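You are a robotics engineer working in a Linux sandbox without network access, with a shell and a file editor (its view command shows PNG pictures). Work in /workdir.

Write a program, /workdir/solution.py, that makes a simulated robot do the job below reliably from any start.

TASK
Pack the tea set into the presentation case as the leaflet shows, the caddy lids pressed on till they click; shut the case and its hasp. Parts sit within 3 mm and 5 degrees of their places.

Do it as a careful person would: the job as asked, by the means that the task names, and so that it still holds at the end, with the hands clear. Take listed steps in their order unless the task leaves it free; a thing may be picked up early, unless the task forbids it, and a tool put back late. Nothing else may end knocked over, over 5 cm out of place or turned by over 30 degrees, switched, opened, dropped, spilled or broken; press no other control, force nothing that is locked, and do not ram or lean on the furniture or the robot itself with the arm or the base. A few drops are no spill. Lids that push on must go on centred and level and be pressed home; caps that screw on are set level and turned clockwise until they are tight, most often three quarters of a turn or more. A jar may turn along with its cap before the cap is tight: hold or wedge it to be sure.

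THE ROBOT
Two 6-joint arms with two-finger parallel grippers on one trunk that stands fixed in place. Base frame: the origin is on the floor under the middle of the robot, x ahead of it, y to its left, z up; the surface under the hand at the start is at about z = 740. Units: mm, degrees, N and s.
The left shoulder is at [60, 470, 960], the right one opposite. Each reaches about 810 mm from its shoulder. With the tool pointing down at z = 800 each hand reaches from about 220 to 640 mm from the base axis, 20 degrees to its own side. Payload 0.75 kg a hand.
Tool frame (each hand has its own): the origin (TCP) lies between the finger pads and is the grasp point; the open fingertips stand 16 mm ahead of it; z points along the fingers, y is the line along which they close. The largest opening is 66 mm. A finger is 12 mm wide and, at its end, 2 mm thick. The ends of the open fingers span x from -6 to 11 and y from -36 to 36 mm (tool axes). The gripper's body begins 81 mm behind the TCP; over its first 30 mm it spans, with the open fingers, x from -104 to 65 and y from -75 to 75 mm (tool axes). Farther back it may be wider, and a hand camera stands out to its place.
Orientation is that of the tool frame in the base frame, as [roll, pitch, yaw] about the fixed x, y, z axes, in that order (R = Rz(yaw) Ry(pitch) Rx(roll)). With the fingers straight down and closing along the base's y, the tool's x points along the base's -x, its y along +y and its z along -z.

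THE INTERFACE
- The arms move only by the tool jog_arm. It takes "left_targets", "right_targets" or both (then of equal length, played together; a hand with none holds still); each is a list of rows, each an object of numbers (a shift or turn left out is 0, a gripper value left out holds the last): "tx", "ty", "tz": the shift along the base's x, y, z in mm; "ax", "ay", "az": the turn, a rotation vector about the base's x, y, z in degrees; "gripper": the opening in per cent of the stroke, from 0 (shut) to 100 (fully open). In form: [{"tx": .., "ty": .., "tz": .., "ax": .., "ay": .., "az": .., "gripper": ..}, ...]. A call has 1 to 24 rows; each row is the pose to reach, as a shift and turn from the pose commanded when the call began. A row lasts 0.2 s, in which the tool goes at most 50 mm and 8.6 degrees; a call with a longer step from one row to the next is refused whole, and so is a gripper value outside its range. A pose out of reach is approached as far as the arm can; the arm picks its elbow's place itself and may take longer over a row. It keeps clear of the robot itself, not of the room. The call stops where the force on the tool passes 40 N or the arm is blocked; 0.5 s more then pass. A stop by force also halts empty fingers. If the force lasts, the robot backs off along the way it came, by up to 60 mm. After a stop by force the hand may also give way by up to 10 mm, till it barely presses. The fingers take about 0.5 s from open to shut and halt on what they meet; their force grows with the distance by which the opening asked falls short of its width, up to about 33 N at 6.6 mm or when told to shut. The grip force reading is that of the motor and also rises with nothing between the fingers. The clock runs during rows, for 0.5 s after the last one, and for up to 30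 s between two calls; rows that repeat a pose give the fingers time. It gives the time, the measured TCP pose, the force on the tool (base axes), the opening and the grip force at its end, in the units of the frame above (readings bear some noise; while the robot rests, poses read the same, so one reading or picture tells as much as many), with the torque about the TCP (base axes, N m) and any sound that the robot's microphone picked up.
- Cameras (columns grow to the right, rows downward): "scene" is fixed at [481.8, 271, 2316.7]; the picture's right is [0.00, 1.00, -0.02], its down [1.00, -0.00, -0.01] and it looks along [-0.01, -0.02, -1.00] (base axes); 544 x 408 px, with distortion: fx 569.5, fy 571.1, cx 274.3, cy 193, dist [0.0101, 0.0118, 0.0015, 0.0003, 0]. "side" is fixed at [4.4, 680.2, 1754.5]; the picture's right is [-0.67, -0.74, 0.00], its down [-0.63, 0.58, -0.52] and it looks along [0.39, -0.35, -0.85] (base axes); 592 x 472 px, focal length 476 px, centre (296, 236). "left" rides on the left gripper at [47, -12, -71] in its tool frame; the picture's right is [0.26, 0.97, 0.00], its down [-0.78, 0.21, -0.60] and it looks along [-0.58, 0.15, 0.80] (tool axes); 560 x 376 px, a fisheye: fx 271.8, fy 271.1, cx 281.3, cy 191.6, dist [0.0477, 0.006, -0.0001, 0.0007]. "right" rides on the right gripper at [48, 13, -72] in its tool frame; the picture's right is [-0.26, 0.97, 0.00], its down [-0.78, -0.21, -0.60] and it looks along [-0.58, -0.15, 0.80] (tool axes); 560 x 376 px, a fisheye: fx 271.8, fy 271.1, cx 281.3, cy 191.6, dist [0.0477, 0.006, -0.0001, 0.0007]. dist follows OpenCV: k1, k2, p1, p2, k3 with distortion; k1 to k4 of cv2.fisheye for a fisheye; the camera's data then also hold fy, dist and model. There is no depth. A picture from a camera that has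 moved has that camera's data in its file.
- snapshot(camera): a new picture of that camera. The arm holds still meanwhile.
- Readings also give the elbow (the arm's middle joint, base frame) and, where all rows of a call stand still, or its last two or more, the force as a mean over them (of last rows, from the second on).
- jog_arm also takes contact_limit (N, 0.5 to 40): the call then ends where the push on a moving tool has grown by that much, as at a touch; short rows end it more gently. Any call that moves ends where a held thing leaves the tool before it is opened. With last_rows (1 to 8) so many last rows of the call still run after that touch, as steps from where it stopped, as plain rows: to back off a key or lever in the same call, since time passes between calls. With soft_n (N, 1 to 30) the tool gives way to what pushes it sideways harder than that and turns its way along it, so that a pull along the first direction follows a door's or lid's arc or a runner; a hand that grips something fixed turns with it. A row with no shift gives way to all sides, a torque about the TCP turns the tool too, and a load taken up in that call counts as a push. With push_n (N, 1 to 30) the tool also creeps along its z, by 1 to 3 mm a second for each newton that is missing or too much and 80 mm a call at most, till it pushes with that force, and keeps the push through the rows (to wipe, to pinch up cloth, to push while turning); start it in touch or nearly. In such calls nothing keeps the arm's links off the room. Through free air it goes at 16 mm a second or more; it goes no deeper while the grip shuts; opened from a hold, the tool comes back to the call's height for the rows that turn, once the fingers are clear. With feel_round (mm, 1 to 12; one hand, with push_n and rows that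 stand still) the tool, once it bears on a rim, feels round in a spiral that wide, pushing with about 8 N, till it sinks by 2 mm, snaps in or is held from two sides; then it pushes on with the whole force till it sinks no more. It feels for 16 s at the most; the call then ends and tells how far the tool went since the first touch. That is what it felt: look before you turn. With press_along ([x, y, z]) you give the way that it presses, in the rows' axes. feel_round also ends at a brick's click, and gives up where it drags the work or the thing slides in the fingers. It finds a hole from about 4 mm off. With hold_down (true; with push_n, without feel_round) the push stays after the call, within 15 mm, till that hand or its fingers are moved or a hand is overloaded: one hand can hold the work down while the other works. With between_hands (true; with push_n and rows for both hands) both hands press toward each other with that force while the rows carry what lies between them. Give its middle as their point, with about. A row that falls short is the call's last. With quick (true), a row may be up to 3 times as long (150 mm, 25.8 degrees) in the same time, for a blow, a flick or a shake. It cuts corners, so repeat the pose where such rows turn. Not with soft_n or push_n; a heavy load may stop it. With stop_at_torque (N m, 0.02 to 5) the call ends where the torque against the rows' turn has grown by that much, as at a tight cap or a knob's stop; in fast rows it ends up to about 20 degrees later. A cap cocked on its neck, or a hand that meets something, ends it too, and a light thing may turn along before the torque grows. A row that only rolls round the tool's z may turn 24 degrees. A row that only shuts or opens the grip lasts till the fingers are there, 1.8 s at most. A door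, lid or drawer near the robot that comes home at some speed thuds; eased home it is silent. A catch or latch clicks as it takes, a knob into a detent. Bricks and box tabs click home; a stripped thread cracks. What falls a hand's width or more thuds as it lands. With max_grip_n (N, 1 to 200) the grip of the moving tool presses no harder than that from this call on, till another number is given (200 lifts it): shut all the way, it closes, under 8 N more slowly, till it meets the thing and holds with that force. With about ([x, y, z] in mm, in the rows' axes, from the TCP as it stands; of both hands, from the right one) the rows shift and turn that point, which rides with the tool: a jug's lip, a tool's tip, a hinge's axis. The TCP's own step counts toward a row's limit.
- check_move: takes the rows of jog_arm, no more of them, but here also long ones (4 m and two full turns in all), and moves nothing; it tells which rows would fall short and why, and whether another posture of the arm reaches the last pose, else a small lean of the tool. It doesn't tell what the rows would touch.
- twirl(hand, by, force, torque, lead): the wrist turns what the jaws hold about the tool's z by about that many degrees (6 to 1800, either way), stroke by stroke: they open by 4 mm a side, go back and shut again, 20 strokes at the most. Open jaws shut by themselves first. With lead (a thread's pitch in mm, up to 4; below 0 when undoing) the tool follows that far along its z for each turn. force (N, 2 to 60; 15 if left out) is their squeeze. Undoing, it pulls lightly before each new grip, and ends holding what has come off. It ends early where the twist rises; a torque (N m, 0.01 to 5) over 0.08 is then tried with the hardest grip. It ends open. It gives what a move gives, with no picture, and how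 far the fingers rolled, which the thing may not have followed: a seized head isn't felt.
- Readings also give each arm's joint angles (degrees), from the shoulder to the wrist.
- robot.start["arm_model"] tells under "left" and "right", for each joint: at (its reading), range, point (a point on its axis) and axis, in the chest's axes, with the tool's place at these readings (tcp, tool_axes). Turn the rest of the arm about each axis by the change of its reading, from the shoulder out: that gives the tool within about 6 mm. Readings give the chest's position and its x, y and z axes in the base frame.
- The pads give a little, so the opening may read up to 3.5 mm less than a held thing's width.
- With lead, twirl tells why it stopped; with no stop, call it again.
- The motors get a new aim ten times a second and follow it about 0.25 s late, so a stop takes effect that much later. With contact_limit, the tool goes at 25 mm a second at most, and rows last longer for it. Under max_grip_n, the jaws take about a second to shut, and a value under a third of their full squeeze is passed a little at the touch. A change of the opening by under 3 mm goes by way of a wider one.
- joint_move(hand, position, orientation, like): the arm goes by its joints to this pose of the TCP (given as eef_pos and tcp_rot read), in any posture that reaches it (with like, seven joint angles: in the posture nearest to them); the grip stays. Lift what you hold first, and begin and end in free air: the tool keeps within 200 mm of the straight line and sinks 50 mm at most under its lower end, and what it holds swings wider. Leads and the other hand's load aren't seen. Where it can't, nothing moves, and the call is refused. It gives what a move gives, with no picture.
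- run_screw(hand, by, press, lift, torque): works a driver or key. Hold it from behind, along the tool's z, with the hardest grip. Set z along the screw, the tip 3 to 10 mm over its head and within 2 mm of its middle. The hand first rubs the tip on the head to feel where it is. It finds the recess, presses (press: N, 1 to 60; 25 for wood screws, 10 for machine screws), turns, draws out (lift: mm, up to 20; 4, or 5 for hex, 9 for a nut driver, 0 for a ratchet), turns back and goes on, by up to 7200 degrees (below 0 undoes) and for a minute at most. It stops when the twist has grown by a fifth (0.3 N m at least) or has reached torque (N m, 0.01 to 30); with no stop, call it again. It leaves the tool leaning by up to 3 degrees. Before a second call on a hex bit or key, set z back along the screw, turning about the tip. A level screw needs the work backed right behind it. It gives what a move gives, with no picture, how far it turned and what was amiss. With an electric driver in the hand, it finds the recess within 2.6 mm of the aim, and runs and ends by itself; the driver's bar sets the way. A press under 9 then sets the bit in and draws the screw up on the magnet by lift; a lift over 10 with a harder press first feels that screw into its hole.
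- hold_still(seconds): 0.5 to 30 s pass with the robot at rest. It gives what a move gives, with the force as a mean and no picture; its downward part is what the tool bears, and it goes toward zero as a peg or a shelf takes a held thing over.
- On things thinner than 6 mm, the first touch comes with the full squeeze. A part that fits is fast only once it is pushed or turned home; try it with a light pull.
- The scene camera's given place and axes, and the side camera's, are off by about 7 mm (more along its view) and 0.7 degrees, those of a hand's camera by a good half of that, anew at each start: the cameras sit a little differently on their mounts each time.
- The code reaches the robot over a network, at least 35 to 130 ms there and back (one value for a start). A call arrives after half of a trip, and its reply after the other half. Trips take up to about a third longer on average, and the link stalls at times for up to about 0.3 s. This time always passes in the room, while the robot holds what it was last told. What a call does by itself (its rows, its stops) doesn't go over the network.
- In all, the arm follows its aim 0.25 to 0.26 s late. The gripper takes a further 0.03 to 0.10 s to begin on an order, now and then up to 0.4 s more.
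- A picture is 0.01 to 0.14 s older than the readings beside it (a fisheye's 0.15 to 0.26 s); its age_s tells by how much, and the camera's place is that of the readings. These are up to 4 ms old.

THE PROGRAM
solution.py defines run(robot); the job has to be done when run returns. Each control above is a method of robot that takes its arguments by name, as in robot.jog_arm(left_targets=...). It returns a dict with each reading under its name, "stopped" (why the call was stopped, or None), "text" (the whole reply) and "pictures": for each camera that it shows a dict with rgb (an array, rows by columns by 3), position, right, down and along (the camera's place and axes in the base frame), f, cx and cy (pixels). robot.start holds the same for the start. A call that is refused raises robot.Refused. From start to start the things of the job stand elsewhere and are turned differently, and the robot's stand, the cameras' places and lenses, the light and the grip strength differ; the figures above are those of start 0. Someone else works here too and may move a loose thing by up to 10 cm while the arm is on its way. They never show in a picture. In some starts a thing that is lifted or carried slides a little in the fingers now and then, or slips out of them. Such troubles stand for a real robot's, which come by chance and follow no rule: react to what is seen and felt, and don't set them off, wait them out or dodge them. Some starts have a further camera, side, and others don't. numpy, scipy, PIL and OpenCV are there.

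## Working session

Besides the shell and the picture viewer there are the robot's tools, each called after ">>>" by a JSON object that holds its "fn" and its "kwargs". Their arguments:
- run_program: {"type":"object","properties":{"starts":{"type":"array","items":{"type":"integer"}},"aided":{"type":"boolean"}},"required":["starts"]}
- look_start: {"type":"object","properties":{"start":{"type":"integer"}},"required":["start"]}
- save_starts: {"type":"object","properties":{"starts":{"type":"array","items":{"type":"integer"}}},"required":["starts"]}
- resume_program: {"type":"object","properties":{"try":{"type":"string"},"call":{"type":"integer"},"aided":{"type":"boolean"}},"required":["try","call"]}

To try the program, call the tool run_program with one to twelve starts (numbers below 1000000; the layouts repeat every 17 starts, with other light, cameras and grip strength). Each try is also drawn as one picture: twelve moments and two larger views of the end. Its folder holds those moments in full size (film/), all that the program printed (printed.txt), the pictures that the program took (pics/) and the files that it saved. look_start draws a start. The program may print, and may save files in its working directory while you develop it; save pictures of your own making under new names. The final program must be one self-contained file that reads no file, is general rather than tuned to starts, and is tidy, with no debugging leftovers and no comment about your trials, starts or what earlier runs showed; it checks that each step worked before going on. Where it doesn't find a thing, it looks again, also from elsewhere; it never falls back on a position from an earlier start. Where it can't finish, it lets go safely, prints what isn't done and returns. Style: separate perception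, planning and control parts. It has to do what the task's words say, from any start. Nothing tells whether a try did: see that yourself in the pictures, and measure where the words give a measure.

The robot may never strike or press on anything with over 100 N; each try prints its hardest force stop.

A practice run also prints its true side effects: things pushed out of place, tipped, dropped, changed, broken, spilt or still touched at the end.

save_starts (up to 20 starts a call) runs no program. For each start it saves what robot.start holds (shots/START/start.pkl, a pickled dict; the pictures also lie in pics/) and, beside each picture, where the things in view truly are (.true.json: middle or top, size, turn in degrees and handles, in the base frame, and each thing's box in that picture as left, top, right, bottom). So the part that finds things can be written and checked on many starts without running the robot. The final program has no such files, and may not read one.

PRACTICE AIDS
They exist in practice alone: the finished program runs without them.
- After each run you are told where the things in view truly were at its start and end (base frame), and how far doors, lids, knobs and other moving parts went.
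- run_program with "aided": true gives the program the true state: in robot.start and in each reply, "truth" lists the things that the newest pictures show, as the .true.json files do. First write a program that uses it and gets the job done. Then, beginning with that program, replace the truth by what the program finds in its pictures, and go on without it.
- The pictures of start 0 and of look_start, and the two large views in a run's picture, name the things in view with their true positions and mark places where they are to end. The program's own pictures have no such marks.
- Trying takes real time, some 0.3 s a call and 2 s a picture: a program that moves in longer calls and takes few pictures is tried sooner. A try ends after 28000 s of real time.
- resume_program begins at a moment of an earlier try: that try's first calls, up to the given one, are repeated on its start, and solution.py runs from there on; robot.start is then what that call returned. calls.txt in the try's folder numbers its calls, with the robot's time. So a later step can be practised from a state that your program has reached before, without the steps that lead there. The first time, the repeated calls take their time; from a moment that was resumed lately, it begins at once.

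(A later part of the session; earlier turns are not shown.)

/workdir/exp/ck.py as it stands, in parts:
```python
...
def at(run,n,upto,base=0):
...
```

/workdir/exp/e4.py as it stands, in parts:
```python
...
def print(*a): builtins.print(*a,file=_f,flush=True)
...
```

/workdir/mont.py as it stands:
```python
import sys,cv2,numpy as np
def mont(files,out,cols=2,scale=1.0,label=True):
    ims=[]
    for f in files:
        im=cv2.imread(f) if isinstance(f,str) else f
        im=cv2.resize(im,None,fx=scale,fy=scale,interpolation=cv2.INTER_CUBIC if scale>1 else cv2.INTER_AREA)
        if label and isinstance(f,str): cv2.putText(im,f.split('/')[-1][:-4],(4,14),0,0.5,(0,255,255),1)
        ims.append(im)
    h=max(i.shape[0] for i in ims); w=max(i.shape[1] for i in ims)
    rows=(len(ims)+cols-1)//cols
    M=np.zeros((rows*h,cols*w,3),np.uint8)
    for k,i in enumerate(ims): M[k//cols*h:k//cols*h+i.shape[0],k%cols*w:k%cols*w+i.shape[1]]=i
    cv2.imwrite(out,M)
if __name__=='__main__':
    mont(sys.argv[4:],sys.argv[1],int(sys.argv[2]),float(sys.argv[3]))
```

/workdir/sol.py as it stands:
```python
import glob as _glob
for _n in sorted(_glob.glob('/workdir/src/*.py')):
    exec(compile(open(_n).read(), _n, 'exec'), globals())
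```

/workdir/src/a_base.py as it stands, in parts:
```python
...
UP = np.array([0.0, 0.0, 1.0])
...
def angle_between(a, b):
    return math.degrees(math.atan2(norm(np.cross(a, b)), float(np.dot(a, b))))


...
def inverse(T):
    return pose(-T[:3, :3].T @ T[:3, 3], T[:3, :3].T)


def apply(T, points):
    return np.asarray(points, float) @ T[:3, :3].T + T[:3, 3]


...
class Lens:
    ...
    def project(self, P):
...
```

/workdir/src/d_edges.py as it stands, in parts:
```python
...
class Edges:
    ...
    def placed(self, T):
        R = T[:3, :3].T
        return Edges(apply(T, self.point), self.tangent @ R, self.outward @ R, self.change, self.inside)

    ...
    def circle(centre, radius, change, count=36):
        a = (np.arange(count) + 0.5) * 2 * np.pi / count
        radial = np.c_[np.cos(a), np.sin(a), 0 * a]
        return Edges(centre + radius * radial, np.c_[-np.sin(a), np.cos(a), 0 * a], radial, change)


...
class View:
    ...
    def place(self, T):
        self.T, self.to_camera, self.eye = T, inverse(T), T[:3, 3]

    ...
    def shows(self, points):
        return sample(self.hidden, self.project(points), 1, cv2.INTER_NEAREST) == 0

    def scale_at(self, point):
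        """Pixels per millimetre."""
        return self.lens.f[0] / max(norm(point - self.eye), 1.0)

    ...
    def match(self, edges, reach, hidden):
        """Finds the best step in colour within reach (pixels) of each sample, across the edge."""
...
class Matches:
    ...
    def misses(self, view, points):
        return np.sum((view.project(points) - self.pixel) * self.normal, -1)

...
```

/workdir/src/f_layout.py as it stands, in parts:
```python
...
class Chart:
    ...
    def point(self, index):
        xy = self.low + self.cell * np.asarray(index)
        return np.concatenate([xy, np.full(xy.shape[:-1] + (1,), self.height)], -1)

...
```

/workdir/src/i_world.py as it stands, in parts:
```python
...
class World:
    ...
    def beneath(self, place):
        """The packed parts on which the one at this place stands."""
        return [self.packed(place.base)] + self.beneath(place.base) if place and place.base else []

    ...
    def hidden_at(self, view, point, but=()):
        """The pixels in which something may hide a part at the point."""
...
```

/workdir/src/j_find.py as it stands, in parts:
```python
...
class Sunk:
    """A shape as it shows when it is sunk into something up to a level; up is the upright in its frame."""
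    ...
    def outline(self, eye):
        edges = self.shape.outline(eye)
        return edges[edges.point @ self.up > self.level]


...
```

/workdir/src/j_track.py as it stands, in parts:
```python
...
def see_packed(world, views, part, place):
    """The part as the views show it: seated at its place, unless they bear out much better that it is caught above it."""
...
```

```bash
cd /workdir; cat src/d_edges.py; cat src/f_layout.py
```

```text
# ======================================================================
# Perception: fitting the edges of a known shape to a picture
# ======================================================================

BRIGHTER = vec(0.4, 0.4, 0.2)
YELLOWER = vec(0.5, 0.5, -1.0)
BLUER = vec(-0.3, -0.7, 1.0)
REDDER = vec(1.0, -0.6, -0.4)
ANY_CHANGE = vec(0.0, 0.0, 0.0)
MIRROR = 1 << 15
CLOSE = 1.5  # pixels per millimetre


class Edges:
    """Samples on a shape's edges: place, direction, outward side and how the colour changes outward.

    Where inside is not 0, its bits name the materials that have to end at the edge; a MIRROR may show any colour.
    """

    def __init__(self, point, tangent, outward, change, inside=0):
        self.point = np.atleast_2d(point)
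        self.tangent, self.outward, self.change = (
            np.broadcast_to(a, self.point.shape) for a in (tangent, outward, change))
        self.inside = np.broadcast_to(inside, len(self.point))

    def __len__(self):
        return len(self.point)

    def fields(self):
        return self.point, self.tangent, self.outward, self.change, self.inside

    def __getitem__(self, keep):
        return Edges(*(field[keep] for field in self.fields()))

    def placed(self, T):
        R = T[:3, :3].T
        return Edges(apply(T, self.point), self.tangent @ R, self.outward @ R, self.change, self.inside)

    @staticmethod
    def join(pieces):
        return Edges(*map(np.concatenate, zip(*(piece.fields() for piece in pieces))))

    @staticmethod
    def line(a, b, outward, change, count, inside=0):
        a, b = np.asarray(a, float), np.asarray(b, float)
        t = (np.arange(count)[:, None] + 0.5) / count
        return Edges(a + t * (b - a), unit(b - a), np.asarray(outward, float), change, inside)

    @staticmethod
    def circle(centre, radius, change, count=36):
        a = (np.arange(count) + 0.5) * 2 * np.pi / count
        radial = np.c_[np.cos(a), np.sin(a), 0 * a]
        return Edges(centre + radius * radial, np.c_[-np.sin(a), np.cos(a), 0 * a], radial, change)


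def bits(*kinds):
    return sum(1 << kind for kind in kinds)


def strength(step, change):
    """How much of the expected change a step in colour has; where any change will do, tint counts most."""
    unsigned = np.sqrt(np.maximum(3.0 * np.sum(step ** 2, -1) - 8.0 * step.mean(-1) ** 2, 0.0))
    return np.where(change.any(-1), np.sum(step * change, -1), unsigned)


def sample(image, pixels, border=0, method=cv2.INTER_LINEAR):
    shape = pixels.shape[:-1]
    flat = np.ascontiguousarray(pixels, np.float32).reshape(-1, 2)
    rows = -(-len(flat) // 1024) or 1
    padded = np.zeros((rows * 1024, 2), np.float32)
    padded[:len(flat)] = flat
    out = cv2.remap(image, padded.reshape(rows, 1024, 2), None, method, borderValue=(border,) * 4)
    return out.reshape((rows * 1024,) + image.shape[2:])[:len(flat)].reshape(shape + image.shape[2:])


class View:
    """A picture with its lens and the camera's pose.

    It marks the pixels that the robot's own fingers hide, and those that have the room's clutter behind them.
    """

    def __init__(self, picture, T=None, gains=(1.0, 1.0, 1.0)):
        self.lens = Lens(picture)
        self.raw = np.asarray(picture['rgb'])[..., :3]
        self.hidden, self.cluttered = np.zeros((2,) + self.raw.shape[:2], np.uint8)
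        if self.lens.fisheye:
            black = (cv2.blur(self.raw.max(2), (3, 3)) < 4).astype(np.uint8)
            rows, columns = np.indices(black.shape)
            black[np.hypot(columns - self.lens.c[0], rows - self.lens.c[1]) < 0.5 * self.lens.width] = 0
            self.hidden = cv2.dilate(black, np.ones((13, 13), np.uint8))
        self.place(camera_pose(picture) if T is None else T)
        self.image = cv2.GaussianBlur(self.raw.astype(np.float32), (0, 0), 0.6) * np.float32(gains)
        self.labels = materials(self.image)

    def place(self, T):
        self.T, self.to_camera, self.eye = T, inverse(T), T[:3, 3]

    def project(self, points):
        return self.lens.project(apply(self.to_camera, points))

    def rays(self, pixels):
        return self.lens.rays(pixels) @ self.T[:3, :3].T

    def on_level(self, pixels, height):
        d = self.rays(pixels)
        return self.eye + d * ((height - self.eye[2]) / np.minimum(d[..., 2], -1e-3))[..., None]

    def shows(self, points):
        return sample(self.hidden, self.project(points), 1, cv2.INTER_NEAREST) == 0

    def scale_at(self, point):
        """Pixels per millimetre."""
        return self.lens.f[0] / max(norm(point - self.eye), 1.0)

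    def trace(self, edges):
        """Pixels of the edge samples and their outward normals in the picture."""
        p = edges.point
        uv, along, out = self.project(np.stack([p, p + 0.1 * edges.tangent, p + 0.1 * edges.outward]))
        t = unit(along - uv)
        n = np.c_[-t[:, 1], t[:, 0]]
        return uv, n * np.where(np.sum((out - uv) * n, 1) < 0, -1.0, 1.0)[:, None]

    def holds(self, pixels, inside):
        """Whether the pixels show one of the materials whose bits are set."""
        return (inside >> sample(self.labels, pixels, DARK, cv2.INTER_NEAREST)) & 1

    def lenient(self, edges, pixels):
        """Whether an edge counts at the pixels without its materials: in close views, and against clutter."""
        return (self.scale_at(edges.point.mean(0)) > CLOSE) | (sample(self.cluttered, pixels, 0, cv2.INTER_NEAREST) > 0)

    def match(self, edges, reach, hidden):
        """Finds the best step in colour within reach (pixels) of each sample, across the edge."""
        uv, n = self.trace(edges)
        visible = sample(hidden, uv, 1, cv2.INTER_NEAREST) == 0
        edges, uv, n = edges[visible], uv[visible], n[visible]
        t = np.c_[n[:, 1], -n[:, 0]]
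        step = 0.5 if reach < 4 else 1.0
        s = np.arange(-math.ceil(reach / step) - 2, math.ceil(reach / step) + 3) * step
        line = uv[:, None] + n[:, None] * s[:, None]
        profile = sample(self.image, line + t[:, None] * vec(-0.8, 0.8)[:, None, None, None]).mean(0)
        slope = (profile[:, 2:] - profile[:, :-2]) / (2 * step)
        d = strength(slope, edges.change[:, None])
        line, s, middle = line[:, 2:-2], s[2:-2], d[:, 1:-1]
        peak = (middle >= d[:, 2:]) & (middle > d[:, :-2]) & (middle > 2.0)
        peak &= sample(hidden, line, 1, cv2.INTER_NEAREST) == 0
        merit = peak * np.sqrt(np.abs(middle)) * np.exp(-0.7 * (s / reach) ** 2)
        if edges.inside.any():
            within, beyond = self.holds(line + n[:, None] * vec(-2.2, 2.6)[:, None, None, None], edges.inside[:, None])
            bounds = ((within | (edges.inside >= MIRROR)[:, None]) > beyond) | (edges.inside == 0)[:, None]
            merit *= np.where(bounds, 1.0, 0.5 * self.lenient(edges, uv)[:, None])
        i, k = np.arange(len(uv)), merit.argmax(1)
        bend = np.minimum(d[i, k] - 2 * d[i, k + 1] + d[i, k + 2], -1e-6)
        offset = s[k] + step * np.clip(0.5 * (d[i, k] - d[i, k + 2]) / bend, -0.5, 0.5)
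        return Matches(visible, uv + n * offset[:, None], n, merit[i, k] > 0)


class Matches:
    """Which samples of some edges are visible, and for these, where the picture has its edge."""

    def __init__(self, visible, pixel, normal, found):
        self.visible, self.pixel, self.normal, self.found = visible, pixel, normal, found

    def misses(self, view, points):
        return np.sum((view.project(points) - self.pixel) * self.normal, -1)

    def normal_equations(self, view, points, pivot, width):
        """Robust least squares for a shift and a turn (radians) about the pivot; also how many samples agree."""
        points = points[self.visible]
        miss = self.misses(view, points + np.vstack([np.zeros(3), 0.05 * np.eye(3)])[:, None])
        slide = (miss[1:] - miss[0]).T / 0.05
        J = np.c_[slide, np.cross(points - pivot, slide)]
        weight = self.found / (1 + (miss[0] / (1.5 * width)) ** 2) ** 2 / (2.0 * width) ** 2
        leeway = np.maximum(0.9, 0.5 * view.lens.f[0] / np.linalg.norm(points - view.eye, axis=1))
        agreeing = np.sum(self.found * np.exp(-0.5 * (miss[0] / leeway) ** 2))
        return J.T @ (J * weight[:, None]), -J.T @ (weight * miss[0]), agreeing


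class Fit:
    """A shape's pose, and how many of its visible edge samples agree with it."""

    def __init__(self, T, agreeing, visible):
        self.T, self.agreeing, self.visible = T, agreeing, visible
        self.support = agreeing / (visible + 6.0)


def spread(*sigmas):
    """Information matrix of independent errors."""
    return np.diag(1.0 / np.square(np.array(sigmas, float)))


def refine(outline, sights, T, prior, reaches, centre=None):
    """Moves a shape's pose T till its edges lie on those in the pictures.

    sights are (view, hidden pixels); outline(eye) gives the edges that show from the eye, in the shape's frame.
    prior is the information on the pose's shift and turn (base axes) from centre, which is T if left out.
    """
    centre = T if centre is None else centre
    units = np.r_[np.ones(3), np.radians(np.ones(3))]
    for reach in reaches:
        width = max(0.45, 0.22 * reach)
        shapes = [outline(apply(inverse(T), view.eye)) for view, _ in sights]
        found = [view.match(edges.placed(T), reach, hidden) for (view, hidden), edges in zip(sights, shapes)]
        for _ in range(2):
            sums = [matches.normal_equations(view, apply(T, edges.point), T[:3, 3], width)
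                    for (view, _), edges, matches in zip(sights, shapes, found)]
            information, pull, agreeing = (sum(terms) for terms in zip(*sums))
            information, pull = information * np.outer(units, units), pull * units
            T = moved(T, np.linalg.solve(information + prior, pull + prior @ difference(centre, T)))
    return Fit(T, agreeing, sum(matches.visible.sum() for matches in found))

# ======================================================================
# Perception: the table, the boards and the case in the overhead picture
# ======================================================================

class Chart:
    """A grid on a level plane over the table."""
    low, cell, shape = vec(120.0, -1000.0), 4.0, (230, 500)

    def __init__(self, view, height):
        self.view, self.height = view, height
        self.points = self.point(np.moveaxis(np.indices(self.shape), 0, -1))
        self.labels = sample(view.labels, view.project(self.points), GREY, cv2.INTER_NEAREST)

    def point(self, index):
        xy = self.low + self.cell * np.asarray(index)
        return np.concatenate([xy, np.full(xy.shape[:-1] + (1,), self.height)], -1)

    def stencil(self, centre, size, shapes):
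        """Paints convex shapes, given as (points, label), as they would show in a square of the chart."""
        canvas = np.full((2 * size + 1,) * 2, TABLE, np.uint8)
        eye = self.view.eye
        for points, label in shapes:
            flat = eye + (points - eye) * ((self.height - eye[2]) / (points[:, 2] - eye[2]))[:, None]
            cells = np.round((flat - centre)[:, 1::-1] / self.cell + size).astype(np.int32)
            cv2.fillConvexPoly(canvas, cv2.convexHull(cells), int(label))
        return canvas

    def search(self, near, reach, yaws, size, shapes, worth):
        """The pose near a point at which the shapes agree best; worth[painted label] scores each seen label."""
        reach = int(reach / self.cell)
        index = np.round((near[:2] - self.low) / self.cell).astype(int)
        centre = self.point(index)
        margin = size + reach
        seen = np.pad(self.labels, margin, constant_values=GREY)[
            index[0]:index[0] + 2 * margin + 1, index[1]:index[1] + 2 * margin + 1]
        gain = {label: np.float32([scores.get(k, 0.0) for k in range(CLOTH + 1)])[seen]
                for label, scores in worth.items()}
        best = (-np.inf, None)
        for yaw in yaws:
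            T = pose([centre[0], centre[1], TABLE_Z], turn_z(yaw))
            painted = self.stencil(centre, size, shapes(T))
            total = sum(cv2.matchTemplate(gain[label], np.float32(painted == label), cv2.TM_CCORR) for label in gain)
            shift = np.array(np.unravel_index(total.argmax(), total.shape)) - reach
            if total.max() > best[0]:
                best = (total.max(), shifted(T, np.r_[shift * self.cell, 0.0]))
        return best[1], best[0] * self.cell ** 2

    def densest(self, mask, width):
        density = cv2.GaussianBlur(np.float32(mask), (0, 0), width / self.cell)
        return self.point(np.unravel_index(density.argmax(), self.shape))


def spot_case(view, lid_angles, last=None):
    """The case's rough pose, near its last one if any, and the angle of its lid, in an overhead view; or None."""
    chart = Chart(view, TABLE_Z + INSERT_TOP)

    def shapes(T, lid_angle):
        lid = T @ lid_pose(lid_angle)
        painted = [(apply(T, box_points(*CASE_BOX)), NAVY),
                   (apply(T, box_points(vec(*-CASE_INNER, INSERT_TOP), vec(*CASE_INNER, INSERT_TOP))), LINING),
                   (apply(lid, box_points(*LID_BOX)), NAVY)]
        if apply(inverse(lid), view.eye)[2] < CASE_TOP:
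            painted.append((apply(lid, box_points(vec(*-CASE_INNER, CASE_TOP), vec(*CASE_INNER, CASE_TOP))), BAMBOO))
        return painted

    outside = {TABLE: -1.0, BOARD: -0.5}
    worth = {NAVY: {NAVY: 1.0, LINING: -1.0, **outside}, LINING: {LINING: 1.0, NAVY: -1.0, **outside},
             BAMBOO: {LINING: 0.5, NAVY: 0.5, **outside}}
    if last is None:
        near = chart.densest(cv2.erode(np.uint8(among(chart.labels, (LINING, NAVY))), np.ones((5, 5))), 90.0)
        reach, yaws, least = 240.0, np.arange(0, 360, 8), 15000
    else:
        near, reach, yaws, least = last[:3, 3], 160.0, heading(last[:3, 0]) + np.arange(-64, 65, 8), 35000
    fits = []
    for angle in lid_angles:
        T, score = chart.search(near, reach, yaws, 85, lambda T: shapes(T, angle), worth)
        T, score = chart.search(T[:3, 3], 24.0, heading(T[:3, 0]) + np.arange(-7, 8), 85, lambda T: shapes(T, angle), worth)
        fits.append((score, T, angle))
    say('   case seen', [(round(f[0]), f[2]) for f in fits])  #DEV
    score, T, angle = max(fits, key=lambda fit: fit[0])
    return (T, angle) if score > least else None


def spot_boards(view):
    """Rough poses of the wooden boards in an overhead view, the left one first."""
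    chart = Chart(view, TABLE_Z + BOARD_THICK)
    corners = box_points(vec(*-BOARD_HALF, BOARD_THICK), vec(*BOARD_HALF, BOARD_THICK))
    wood = cv2.erode(np.uint8(chart.labels == BOARD), np.ones((5, 5)))
    boards = []
    for _ in range(2):
        near, yaws = chart.densest(wood, 80.0), np.arange(-40, 41, 4)
        for reach in (100.0, 16.0):
            T, score = chart.search(near, reach, yaws, 60, lambda T: [(apply(T, corners), BOARD)],
                                    {BOARD: {BOARD: 1.0, TABLE: -2.0}})
            near, yaws = T[:3, 3], heading(T[:3, 0]) + np.arange(-3, 3.1, 0.5)
        wood[np.all(np.abs(apply(inverse(T), chart.points)[..., :2]) < BOARD_HALF + 60, -1)] = 0
        if score > 15000:
            boards.append(T)
    return sorted(boards, key=lambda T: -T[1, 3])


def spot_leaflet(view):
    """The corners of the largest bright, grey patch on the table in an overhead view, or None."""
    chart = Chart(view, TABLE_Z)
    brightness = sample(view.image @ np.float32(BRIGHTER), view.project(chart.points))
    table = np.median(brightness[chart.labels == TABLE])
    paper = np.uint8((chart.labels == GREY) & (brightness > 1.35 * table) & (chart.points[..., 0] > 550))
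    paper = cv2.morphologyEx(cv2.morphologyEx(paper, cv2.MORPH_CLOSE, np.ones((3, 3))), cv2.MORPH_OPEN, np.ones((3, 3)))
    contours = cv2.findContours(paper, cv2.RETR_EXTERNAL, cv2.CHAIN_APPROX_SIMPLE)[0]
    hulls = [cv2.convexHull(contour) for contour in contours]
    hulls = [hull for hull in hulls if cv2.contourArea(hull) * chart.cell ** 2 > 25000]
    if not hulls:
        return None
    return chart.point(cv2.approxPolyDP(max(hulls, key=cv2.contourArea), 2.0, True)[:, 0, ::-1])
```

```bash
cd /workdir; cat src/i_world.py; sed -n 1,75p src/j_find.py
```

```text
# ======================================================================
# Perception: what stands where
# ======================================================================

class Solid:
    """An obstacle: a distance function in the frame T, and points that enclose it."""

    def __init__(self, T, distance, points):
        self.to_own, self.distance = inverse(T), distance
        points = apply(T, points)
        self.low, self.high = points.min(0), points.max(0)


def block(low, high, T=np.eye(4)):
    low, high = vec(*low), vec(*high)
    return Solid(T, lambda points: box_distance(points, low, high), box_points(low, high))


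def leaning_board(corners):
    """The leaflet as an obstacle: it stands on the near side of its outline and leans back."""
    along = np.roll(corners, -1, 0) - corners
    normals = unit(np.cross(along, UP))
    normals *= np.sign(np.sum(normals * (corners - corners.mean(0)), 1))[:, None]
    normals[:, 2] = 0.3 * np.maximum(-normals[:, 0], 0.0)
    offsets = np.sum(normals * corners, 1) + 10.0
    return Solid(pose(), lambda points: np.max(points @ normals.T - offsets, -1),
                 np.vstack([corners - 20.0, corners + vec(20, 20, 320)]))


class World:
    """The case, the boards, the leaflet and the parts, as far as they have been seen."""

    def __init__(self, calibration):
        self.calibration = calibration
        self.board_names, self.leaflet, self.parts, self.unknown = [], None, [], []
        self.lid_angle, self.lid_touched, self.hasp_shut = LID_OPEN, False, False

    @property
    def case(self):
        return self.calibration.landmark('case')

    @property
    def lid(self):
        return self.case @ lid_pose(self.lid_angle)

    @property
    def boards(self):
        return [self.calibration.landmark(name) for name in self.board_names]

    @property
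    def middle(self):
        """The point between the boards, by which the table and what surrounds it are placed."""
        return np.mean([T[:3, 3] for T in self.boards], 0)

    def landmarks(self):
        return {name: self.calibration.landmark(name) for name in ['case'] + self.board_names}

    def behind_case(self, eye, points, margin=0.0):
        """Whether the lid, or for points beside it the case's lower half, stands in the line of sight."""
        return crosses_box(self.lid, LID_BOX, eye, points, margin) | (
            crosses_box(self.case, CASE_BOX, eye, points, margin) & ~self.over_case(points, 1.0))

    def landmark_outline(self, name, eye):
        """The edges of a landmark, in its own frame, that the case leaves in sight."""
        if name == 'case' and not self.lid_angle:
            return shut_case_outline(eye)
        filled = [part.place.name for part in self.parts if part.place]
        edges = case_outline(eye, filled) if name == 'case' else board_outline(eye)
        T = self.calibration.landmark(name)
        return edges[~self.behind_case(apply(T, eye), apply(T, edges.point), 2.5)]

    def survey_from_above(self, view):
        """Finds the case, the boards and the leaflet afresh in an overhead view."""
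        lid_angles = [0.0, 45.0, 60.0, 75.0, 88.0, LID_OPEN] if self.lid_touched else [LID_OPEN]
        seen, boards = spot_case(view, lid_angles, self.case if self.parts else None), spot_boards(view)
        if not seen or len(boards) < 2:
            return False
        case, self.lid_angle = seen
        before, self.board_names = self.landmarks() if self.board_names else {}, ['left board', 'right board']
        for name, T in zip(['case'] + self.board_names, [case] + boards):
            self.calibration.set_landmark(name, T)
        self.follow(before)
        self.update_leaflet(view)
        return True

    def update_leaflet(self, view):
        """Takes the leaflet's outline from an overhead view, unless that shows less of it than an earlier one."""
        def area(corners):
            return 0.0 if corners is None else cv2.contourArea(np.float32(corners[:, :2]))

        corners = spot_leaflet(view)
        if area(corners) > 0.9 * area(self.leaflet):
            self.leaflet = corners

    def in_work_area(self, points):
        offset = points - self.middle
        inside = (offset[..., 0] > -TABLE_NEAR - 3) & (offset[..., 0] < 400) & (offset[..., 1] > -595) & (offset[..., 1] < 575)
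        if self.leaflet is not None:
            inside &= leaning_board(self.leaflet).distance(points) > 0
        return inside

    def over_case(self, points, margin=0.0):
        return np.all(np.abs(apply(inverse(self.case), points)[..., :2]) < CASE_HALF + margin, -1)

    def ground(self, points):
        """The height of what lies under the points: the table, a board or the case's insert."""
        height = np.full(np.shape(points)[:-1], TABLE_Z)
        for T in self.boards:
            height[np.all(np.abs(apply(inverse(T), points)[..., :2]) < BOARD_HALF, -1)] += BOARD_THICK
        return np.where(self.over_case(points), TABLE_Z + INSERT_TOP, height)

    def dropped(self, shape, T):
        """The pose at which the shape, lowered straight, meets the ground."""
        points = apply(T, shape.body)
        return shifted(T, UP * np.max(self.ground(points) - points[:, 2]))

    def follow(self, before):
        """Parts go along with the landmark that bears them; before has the landmarks' earlier poses."""
        for name, T in before.items():
            change, half = self.calibration.landmark(name) @ inverse(T), CASE_HALF if name == 'case' else BOARD_HALF
            for part in self.parts:
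                if np.all(np.abs(apply(inverse(T), part.middle)[:2]) < half):
                    part.T = change @ part.T

    def packed(self, place):
        return next((part for part in self.parts if part.place is place), None)

    def beneath(self, place):
        """The packed parts on which the one at this place stands."""
        return [self.packed(place.base)] + self.beneath(place.base) if place and place.base else []

    def target_at(self, place):
        """The target at a place; where the part stands on another, it goes halfway toward that one's middle."""
        T = self.case @ place.T
        if place.base:
            off = self.packed(place.base).top - T[:3, 3]
            T = shifted(T, off * vec(1, 1, 0) * (1.0 if place.shape in CADDY_LIDS else 0.5))
        return Target(T, place)

    def seated(self, part, place):
        """The part's pose, level and at the place's height."""
        return pose([*part.middle[:2], place.T[2, 3] + TABLE_Z], turn_z(heading(part.T[:3, 0])))

    def place_under(self, part):
        """The open place, if any, in which the part seems to sit."""
        for place in PLACES:
            if place.shape is part.shape and not self.packed(place) and all(self.beneath(place)):
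                if norm(part.middle - apply(self.case @ place.T, part.shape.middle)) < 8.0 and part.tilt < 15.0:
                    return place
        return None

    def skew(self, part):
        """The angle by which a part that is not round is turned from the case's long side."""
        return 0.0 if part.shape.round else wrap(2 * (heading(part.T[:3, 0]) - heading(self.case[:3, 0]))) / 2

    def is_seated(self, part, place, leeway=0.0):
        """Whether the part is seen to sit at the place, both in the case and on the part that bears it."""
        goal, shape = self.case @ place.T, part.shape
        aside = norm((part.middle - goal[:3, 3])[:2])
        astride = max([0.0] + [norm((part.middle - base.middle)[:2]) for base in self.beneath(place)])
        raised = apply(part.T, shape.body[shape.body[:, 2] == 0.0])[:, 2].max() - goal[2, 3]
        turned = abs(self.skew(part))
        say('   judged', part.middle - apply(goal, shape.middle), 'tilt %.1f turned %.1f aside %.1f raised %.1f astride %.1f' % (part.tilt, turned, aside, raised, astride))  #DEV
        return max(aside - (2.0 if place.base else 3.6), astride - 3.2, raised - 5.0, part.tilt - 5.0, turned - 3.5) < leeway

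    def missing(self):
        """The shape of each part of the set that has not been found."""
        return [shape for shape, count in TEA_SET.items()
                for _ in range(count - sum(part.shape is shape for part in self.parts))]

    def case_hulls(self):
        return [apply(self.case, box_points(*CASE_BOX, 6)), apply(self.lid, box_points(*LID_BOX, 6))]

    def covers(self):
        """Convex things that may hide the landmarks; a packed part counts from just above the insert."""
        floor = vec(-np.inf, -np.inf, TABLE_Z + INSERT_TOP + 4.0)
        return [np.maximum(hull, floor) if part.place else hull for part in self.parts for hull in part.hulls()]

    def case_solids(self, T=None):
        """The case's lower half and its lid, as it stands or at the pose T."""
        T = self.case if T is None else T
        return [Solid(T, case_distance, box_points(*CASE_BOX)),
                Solid(T @ lid_pose(self.lid_angle), lid_distance, np.vstack([box_points(*LID_BOX), box_points(*HASP_BOX)]))]

    def part_solids(self, but=()):
        return [Solid(part.T, part.shape.distance, np.vstack(part.shape.hulls)) for part in self.parts if part not in but] + [
            block(spot - vec(28, 28, 7), spot + vec(28, 28, 52)) for spot in self.unknown]

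    def grounds(self, case=None):
        """What parts stand on: the table, the boards and the case's lower half."""
        return [block((self.middle[0] - TABLE_NEAR - 15, -1500, 0), (1500, 1500, TABLE_Z)), self.case_solids(case)[0]] + [
            Solid(T, board_distance, box_points(vec(*-BOARD_HALF, 0), vec(*BOARD_HALF, BOARD_THICK))) for T in self.boards]

    def furniture(self):
        """The robot's stand, the wall shelf and the linen at the table's right end, and the leaflet."""
        x, y = self.middle[:2]
        solids = [block((-300, -700, 0), (176, 700, 872)), block((x - 325, -1500, 1257), (1500, y - 649, 2000)),
                  block((x - 200, -1500, 0), (1500, y - 600, TABLE_Z + 35))]
        return solids + ([] if self.leaflet is None else [leaning_board(self.leaflet)])

    def obstacles(self, but=()):
        return self.furniture() + self.case_solids()[1:] + self.part_solids(but)

    def solids(self, but=()):
        return self.grounds() + self.obstacles(but)

    def hidden_at(self, view, point, but=()):
        """The pixels in which something may hide a part at the point."""
        mask = np.zeros_like(view.hidden)
        case, lid = self.case_hulls()
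        if not self.over_case(point, 10.0):
            ahead = point + np.linspace(0, 1, 40)[:, None] * (view.eye - point)
            for solid, hull in zip(self.case_solids(), (case, lid)):
                if solid.distance(apply(solid.to_own, ahead)).min() < 30.0 and self.behind(view, point, solid):
                    paint_hull(mask, view, hull)
        sight = unit(point - view.eye)
        for part in self.parts:
            offset = part.middle - point
            if part not in but and offset @ sight < -5.0 and norm(np.cross(offset, sight)) < 100.0:
                for hull in part.hulls():
                    paint_hull(mask, view, hull)
        return grown(mask, 2) | view.hidden

    @staticmethod
    def behind(view, point, solid):
        """Whether the way from the point to the camera leads toward the solid."""
        here, nearer = solid.distance(apply(solid.to_own, [point, point + 20.0 * unit(view.eye - point)]))
        return nearer < here + 3.0

# ======================================================================
# Perception: finding the parts in several views
# ======================================================================

SHAPES_OF_MATERIAL = [((BROWN,), 0.5, (SAUCER,)), ((RED, RUST), 0.01, (RED_CADDY, RED_LID)),
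                      ((GREEN, OLIVE), 0.01, (GREEN_CADDY, GREEN_LID)),
                      ((GREY, DARK), 0.5, (CUP, TEAPOT, PITCHER, INFUSER, SIEVE, POT_LID))]
SURE = 0.7
SLIDING = spread(2, 2, 0.02, 0.01, 0.01, 0.01)
LYING_FLAT, LYING_TILTED, CAUGHT = spread(8, 8, 0.05, 0.02, 0.02, 10), spread(8, 8, 2, 6, 6, 10), spread(8, 8, 8, 10, 10, 10)


class Sunk:
    """A shape as it shows when it is sunk into something up to a level; up is the upright in its frame."""

    def __init__(self, shape, up, level):
        self.shape, self.up, self.level, self.middle, self.core = shape, up, level, shape.middle, self

    def outline(self, eye):
        edges = self.shape.outline(eye)
        return edges[edges.point @ self.up > self.level]


class Footprints:
    """What some views show just above the ground, in the cells of a grid."""
    cell = 3.0

    def __init__(self, world, views, low, high):
        self.world, self.views = world, views
        grid = np.stack(np.meshgrid(*(np.arange(a, b, self.cell) for a, b in zip(low, high)), [0.0], indexing='ij'), -1)
        self.shape, self.points = grid.shape[:2], grid.reshape(-1, 3)
        self.points[:, 2] = world.ground(self.points) + 7.0
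        self.open = world.in_work_area(self.points)
        self.pixels = [view.project(self.points) for view in views]
        self.labels = np.array([sample(view.labels, uv, DARK, cv2.INTER_NEAREST) for view, uv in zip(views, self.pixels)])
        distances = np.array([np.linalg.norm(self.points - view.eye, axis=1) for view in views])
        self.weights = np.float32(np.clip(330.0 / distances, 0, 1) ** 2 * (distances < 520.0))
        for view, weights in zip(views, self.weights):
            weights *= view.shows(self.points) & ~world.behind_case(view.eye, self.points, 4.0)
        self.inside_case = world.over_case(self.points, 4.0)
        clutter = np.uint8(~self.open | ~self.bare() & (self.weights.sum(0) > 0)).reshape(self.shape)
        wide = cv2.morphologyEx(np.pad(clutter, 40, 'edge'), cv2.MORPH_OPEN, cv2.getStructuringElement(cv2.MORPH_ELLIPSE, (39, 39)))
        self.open &= wide[40:-40, 40:-40].ravel() == 0
        for part in world.parts:
            self.explain(part)

    def explain(self, part):
        """Leaves out the pixels that show this part."""
        for view, pixels, weights in zip(self.views, self.pixels, self.weights):
            mask = np.zeros_like(view.hidden)
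            for hull in part.hulls():
                paint_hull(mask, view, hull)
            if mask.any():
                weights *= sample(grown(mask, 2), pixels, 0, cv2.INTER_NEAREST) == 0

    def share(self, kinds, cells=slice(None)):
        return np.sum(self.weights[:, cells] * among(self.labels[:, cells], kinds), 0)

    def bare(self):
        share = np.where(self.inside_case, self.share((LINING, BAMBOO, NAVY, BOARD, DARK)), self.share((TABLE, BOARD, BAMBOO)))
        return share > 0.3 * self.weights.sum(0)

    def spots(self):
        """Gives the middles of unexplained patches, the widest first, each with the shapes that its colours allow."""
        while True:
            total = self.weights.sum(0)
            taken = np.uint8(self.open & (total > 0.2) & ~self.bare()).reshape(self.shape)
            width = cv2.distanceTransform(np.pad(taken, 1), cv2.DIST_L2, 5)[1:-1, 1:-1] * self.cell
            if width.max() < 8.5:
                return
            spot = self.points[cv2.GaussianBlur(width, (0, 0), 1.0).argmax()]
            away = np.linalg.norm((self.points - spot)[:, :2], axis=1)
            near = (away < 25.0) & (taken.ravel() > 0)
            self.open &= away > max(width.max(), 15.0)
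```

```bash
cd /workdir; cat > exp/il.py <<'E'
"il.py RUN ck upto place : inspection views of a packed part"
from ck import *
from mont import mont
run,n,upto,name=sys.argv[1],int(sys.argv[2]),int(sys.argv[3]),sys.argv[4]
job,views,top=at(run,n,upto); w=job.world
part=next(p for p in w.parts if p.place and p.place.name==name); ims=[]
for v in views:
    if not v.shows(part.top[None])[0]: continue
    s=see_packed(w,[v],part,part.place); uv=v.project(part.top[None])[0]; sc=v.scale_at(part.top)
    print(v.n,'scale %.2f merit %.2f'%(sc,s.merit),s.T[:3,3]-part.T[:3,3],'elev %.0f'%(90-angle_between(v.eye-part.top,UP)))
    r=int(50*sc); k=300/(2*r); M=np.float32([[k,0,-k*(uv[0]-r)],[0,k,-k*(uv[1]-r)]])
    im=cv2.warpAffine(np.ascontiguousarray(v.raw[...,::-1]),M,(300,300),flags=cv2.INTER_CUBIC)
    sh=Sunk(part.shape,UP,part.place.sunk+1.0 if part.place.sunk else -1)
    e=sh.outline(apply(inverse(s.T),v.eye)).placed(s.T); hid=w.hidden_at(v,part.top,[part]+w.beneath(part.place))
    m=v.match(e,2,hid); miss=m.misses(v,e.point[m.visible])
    for p,f,d in zip(v.project(e.point[m.visible]),m.found,miss):
        q=M@np.r_[p,1]; cv2.circle(im,(int(q[0]),int(q[1])),1,(0,255,0) if f and abs(d)<1 else (0,0,255),-1)
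    cv2.putText(im,'%d %.2f'%(v.n,s.merit),(2,12),0,.45,(0,255,255)); ims.append(im)
mont(ims,'v/a.png',4,1.0)
E
grep -n "snapshot" runs/039_start52/calls.txt | awk -F: '$1>615 && $1<670' | cut -c1-100 | head -20; ./py exp/il.py 039_start52 618 640 "teapot lid"; sed -n 75,253p src/j_find.py
```

```text
618:618 1097.6 s snapshot
620:620 1100.6 s snapshot
623:623 1108.3 s snapshot
626:626 1116.4 s snapshot
628:628 1120.5 s snapshot
631:631 1125.2 s snapshot
633:633 1128.3 s snapshot
635:635 1130.8 s snapshot
637:637 1133.9 s snapshot
639:639 1136.9 s snapshot
641:641 1140.5 s snapshot
643:643 1144.2 s snapshot
646:646 1149.6 s snapshot
648:648 1152.5 s snapshot
650:650 1154.8 s snapshot
652:652 1157.5 s snapshot
654:654 1162.2 s snapshot
656:656 1165.0 s snapshot
658:658 1168.4 s snapshot
660:660 1170.5 s snapshot
620 scale 0.92 merit 0.45 [-0.3  0.2 -0. ] elev 59
623 scale 0.78 merit 0.38 [ 0.   0.2 -0. ] elev 42
626 scale 1.28 merit 0.39 [-0.6  0.2 -0. ] elev 69
628 scale 1.28 merit 0.40 [-0.5 -0.1 -0. ] elev 69
639 scale 0.73 merit 0.42 [-0.5  1.  -0. ] elev 42
            self.open &= away > max(width.max(), 15.0)
            yield spot, [shape for kinds, least, shapes in SHAPES_OF_MATERIAL for shape in shapes
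                         if self.share(kinds, near).sum() > least * total[near].sum()]

    def scoop(self):
        """The rough pose of the longish patch that is yellower than the boards, or None."""
        yellow = np.zeros(len(self.points))
        for view, pixels, labels, weights in zip(self.views, self.pixels, self.labels, self.weights):
            level = np.log(sample(view.image, pixels) + 3)
            yellow += weights * (level[:, 1] - level[:, 2]) * among(labels, (BOARD, BAMBOO, LINING))
        yellow = yellow / (self.weights.sum(0) + 1e-3) + 0.07 * (self.points[:, 2] < TABLE_Z + 10.0)
        yellow = np.float32(np.clip(yellow - 0.33, 0, 0.12) / 0.12 * (self.open & ~self.inside_case)).reshape(self.shape)
        offsets = self.cell * np.moveaxis(np.indices((49, 49)) - 24.0, 0, -1)
        best = (0.35, None)
        for yaw in range(0, 180, 5):
            beyond = np.max(np.abs(offsets @ turn_z(yaw)[:2, :2]) - vec(SCOOP.half_length, SCOOP.radius), -1)
            inner, outer = beyond < 0, (beyond > 3) & (beyond < 12)
            merit = cv2.filter2D(yellow, -1, np.float32(inner / inner.sum() - outer / outer.sum()),
                                 borderType=cv2.BORDER_CONSTANT)
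            if merit.max() > best[0]:
                best = (merit.max(), pose(self.points[merit.argmax()] - 7.0 * UP, turn_z(yaw)))
        return best[1]


def best_sights(world, views, spot, count, but=()):
    """The views that show the spot best, each with the pixels in which something may hide it."""
    around = spot + 25.0 * np.vstack([np.eye(3), -np.eye(3)[:2], 2 * UP])
    merits = [np.mean(view.shows(around) & ~world.behind_case(view.eye, around)) ** 2 * view.scale_at(spot)
              for view in views]
    return [(views[i], world.hidden_at(views[i], spot + 10.0 * UP, but))
            for i in np.argsort(merits)[::-1][:count] if merits[i] > 0.55 * max(merits)]


def resting_poses(world, shape, spot):
    """Ways in which the shape may rest with its middle over the spot, each with the information that it holds."""
    ring = Edges.circle(spot, 30.0, ANY_CHANGE, 24)
    levels = world.ground(ring.point)

    def over_spot(R):
        return pose(spot - R @ shape.middle, R)

    for level in np.unique(levels):
        for tilt in shape.tilts:
            for yaw in range(0, 360, 30) if tilt % 180 else [0]:
                T = over_spot(turn_z(yaw) @ turn([0, tilt, 0]))
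                points = apply(T, shape.body)
                lowest = points[:, 2].min(where=points[:, 0] > min(world.middle[0] - TABLE_NEAR, spot[0] - 5.0), initial=np.inf)
                yield shifted(T, UP * (level - lowest)), LYING_TILTED if tilt % 180 else LYING_FLAT
    if np.ptp(levels):
        downhill = unit((levels.mean() - levels) @ ring.outward)
        for tilt in (12, 25):
            yield world.dropped(shape, over_spot(turn(np.cross(UP, downhill) * tilt))), LYING_TILTED
    if world.over_case(spot, 10.0):
        top = max([TABLE_Z + INSERT_TOP] + [part.top[2] for part in world.parts
                                            if norm((part.middle - spot)[:2]) < 45.0])
        for tilt, yaw in [(0, 0)] + [(tilt, yaw) for tilt in (15, 30, 50) for yaw in range(0, 360, 45)]:
            T = over_spot(turn_z(yaw) @ turn([0, tilt, 0]))
            for level in np.arange(top, TABLE_Z + INSERT_TOP - 0.6 * shape.height, -8.0):
                yield shifted(T, UP * (level - apply(T, shape.body)[:, 2].min())), CAUGHT


def scoop_rests(world, T):
    """Ways in which the scoop may rest about the pose T: level, or with one end on something higher."""
    level = pose(T[:3, 3], turn_z(heading(T[:3, 0])))
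    poses = [world.dropped(SCOOP, level @ pose(R=turn([0, pitch, 0]))) for pitch in np.arange(-12, 12.1, 0.5)]
    lowest = min(poses, key=lambda T: T[2, 3])
    prior = LYING_FLAT if lowest[2, 2] > 0.9999 else spread(8, 8, 0.3, 0.5, 0.5, 10)
    return [(shifted(lowest, lowest[:3, 1] * side), prior) for side in (0.0, 2.5, -2.5)]


def evidence(view, hidden, edges, uv, normals):
    """How well the picture bears out each edge sample at the pixels uv (up to 1), and whether it can tell."""
    seen = sample(hidden, uv, 1, cv2.INTER_NEAREST) == 0
    step = normals * max(1.5, 1.8 * view.scale_at(edges.point.mean(0)))
    inner, outer = np.log(sample(view.image, np.stack([uv - step, uv + step])) + 10)
    sharp = np.clip(strength(outer - inner, edges.change) / 0.3, -0.5, 1.0)
    within = np.maximum(view.holds(uv - step, edges.inside), sharp * (edges.inside >= MIRROR))
    bounds = np.maximum(within - view.holds(uv + step, edges.inside), np.where(view.lenient(edges, uv), 0.7 * sharp, -1.0))
    return seen * np.where(edges.inside > 0, bounds, sharp), seen


def contrast(shape, T, sights, shifts):
    """For each shift of the shape, roughly the share of its edges that the pictures have."""
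    gain, count = np.zeros(len(shifts)), 8.0
    middle = apply(T, shape.middle)
    for view, hidden in sights:
        edges = shape.outline(apply(inverse(T), view.eye))[::2].placed(T)
        if len(edges):
            uv, normals = view.trace(edges)
            uv = uv + (view.project(middle + shifts) - view.project(middle))[:, None]
            gains, seen = evidence(view, hidden, edges, uv, normals)
            gain, count = gain + gains.sum(1), count + seen.sum(1)
    return gain / count


def aim_teapot(T, sights):
    """The teapot's pose, turned about its axis till its spout and its handle lie on those in the pictures."""
    def merit(T):
        total = 0.0
        for view, hidden in sights:
            edges = TEAPOT.tubes(apply(inverse(T), view.eye)).placed(T)
            if len(edges):
                gains, seen = evidence(view, hidden, edges, *view.trace(edges))
                total += gains.sum() - 0.3 * seen.sum()
        return total

    return max((T @ pose(R=turn_z(angle)) for angle in np.arange(0.0, 360.0, 2.5)), key=merit)


def merit_of(shape, T, sights):
    """The share of the shape's edges that the pictures have, where each view may be a little off."""
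    fits = [refine(shape.outline, [sight], T, SLIDING, (3, 2)) for sight in sights]
    return sum(fit.agreeing for fit in fits) / (sum(fit.visible for fit in fits) + 10.0)


def best_rest(shape, starts, sights):
    """The part that results from the most promising of some (pose, information) to start from."""
    def fitted(shape, T, prior):
        reaches = (7, 5, 4, 3, 2) if sights[0][0].scale_at(T[:3, 3]) > 1.3 else (4, 3, 2)
        T = refine(shape.outline, sights, T, prior, (12, 9, 9, 7, 5) * (prior is CAUGHT) + reaches).T
        return Part(shape, T, merit_of(shape, T, sights) + 0.04 * (T[2, 2] > 0.999)), prior

    part, prior = max((fitted(shape.core, *start) for start in starts), key=lambda fit: fit[0].merit)
    return fitted(shape, aim_teapot(part.T, sights), prior)[0] if shape is TEAPOT else part


def identify(world, sights, spot, shapes):
    """For each shape that may lie at the spot, the part that best explains the views."""
    slant = np.mean([(view.eye - spot) / (view.eye - spot)[2] for view, _ in sights], 0) - UP
    grid = cube_grid(45.0, 2.5)
    grid = grid[grid[:, 2] == 0]
    parts, best_rough = {}, 0.0
    for upright in (True, False):
        guesses = {shape: [] for shape in shapes}
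        for shape in shapes:
            reach = slant * 0.45 * shape.height
            along = np.clip(grid @ reach / (reach @ reach + 1e-6), -1, 1)
            shifts = grid[np.linalg.norm(grid - along[:, None] * reach, axis=1) < 13.0]
            for T, prior in resting_poses(world, shape, spot + 0.9 * reach):
                if upright == (T[2, 2] > 0.999):
                    merits = contrast(shape.core, T, sights[:3], shifts)
                    guesses[shape].append((merits.max(), shifted(T, shifts[merits.argmax()]), prior))
                    best_rough = max(best_rough, merits.max())
        for shape in shapes:
            starts = [guess[1:] for guess in sorted(guesses[shape], key=lambda guess: -guess[0])[:4 + len(guesses[shape]) // 20]
                      if guess[0] > max(best_rough - 0.22, 0.2)]
            if starts:
                part = best_rest(shape, starts, sights)
                parts[shape] = max(part, parts.get(shape, part), key=lambda part: part.merit)
        if any(part.merit > SURE + 0.06 for part in parts.values()):
            break
    return parts


def find_parts(world, views, low, high):
    """The parts that the set still lacks, as far as the views show them between two corners; and the spots in doubt."""
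    footprints = Footprints(world, views, low, high)
    missing, spots = world.missing(), []
    for spot, shapes in footprints.spots():
        shapes = [shape for shape in shapes if shape in missing]
        if not shapes:
            continue
        parts = identify(world, best_sights(world, views, spot, 4), spot, shapes)
        spots.append((spot, parts))
        best = max(parts.values(), key=lambda part: part.merit, default=None)
        if best and best.merit > 0.45:
            footprints.explain(best)
    merits = np.array([[parts[shape].merit if shape in parts else 0.0 for shape in missing] for _, parts in spots])
    found, doubtful = [], dict(enumerate(spot for spot, _ in spots))
    for i, k in zip(*linear_sum_assignment(merits.reshape(len(spots), len(missing)), maximize=True)):
        if merits[i, k] > 0.45:
            part = spots[i][1][missing[k]]
            found.append(part)
            if part.merit > max([SURE] + [other.merit + 0.04 for other in spots[i][1].values() if other is not part]):
                del doubtful[i]
    T = footprints.scoop() if SCOOP in missing else None
    if T is not None:
        found.append(best_rest(SCOOP, scoop_rests(world, T), best_sights(world, views, T[:3, 3], 3)))
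    return found, [doubtful[i] for i in sorted(doubtful, key=lambda i: -merits[i].max(initial=0.0))]
```

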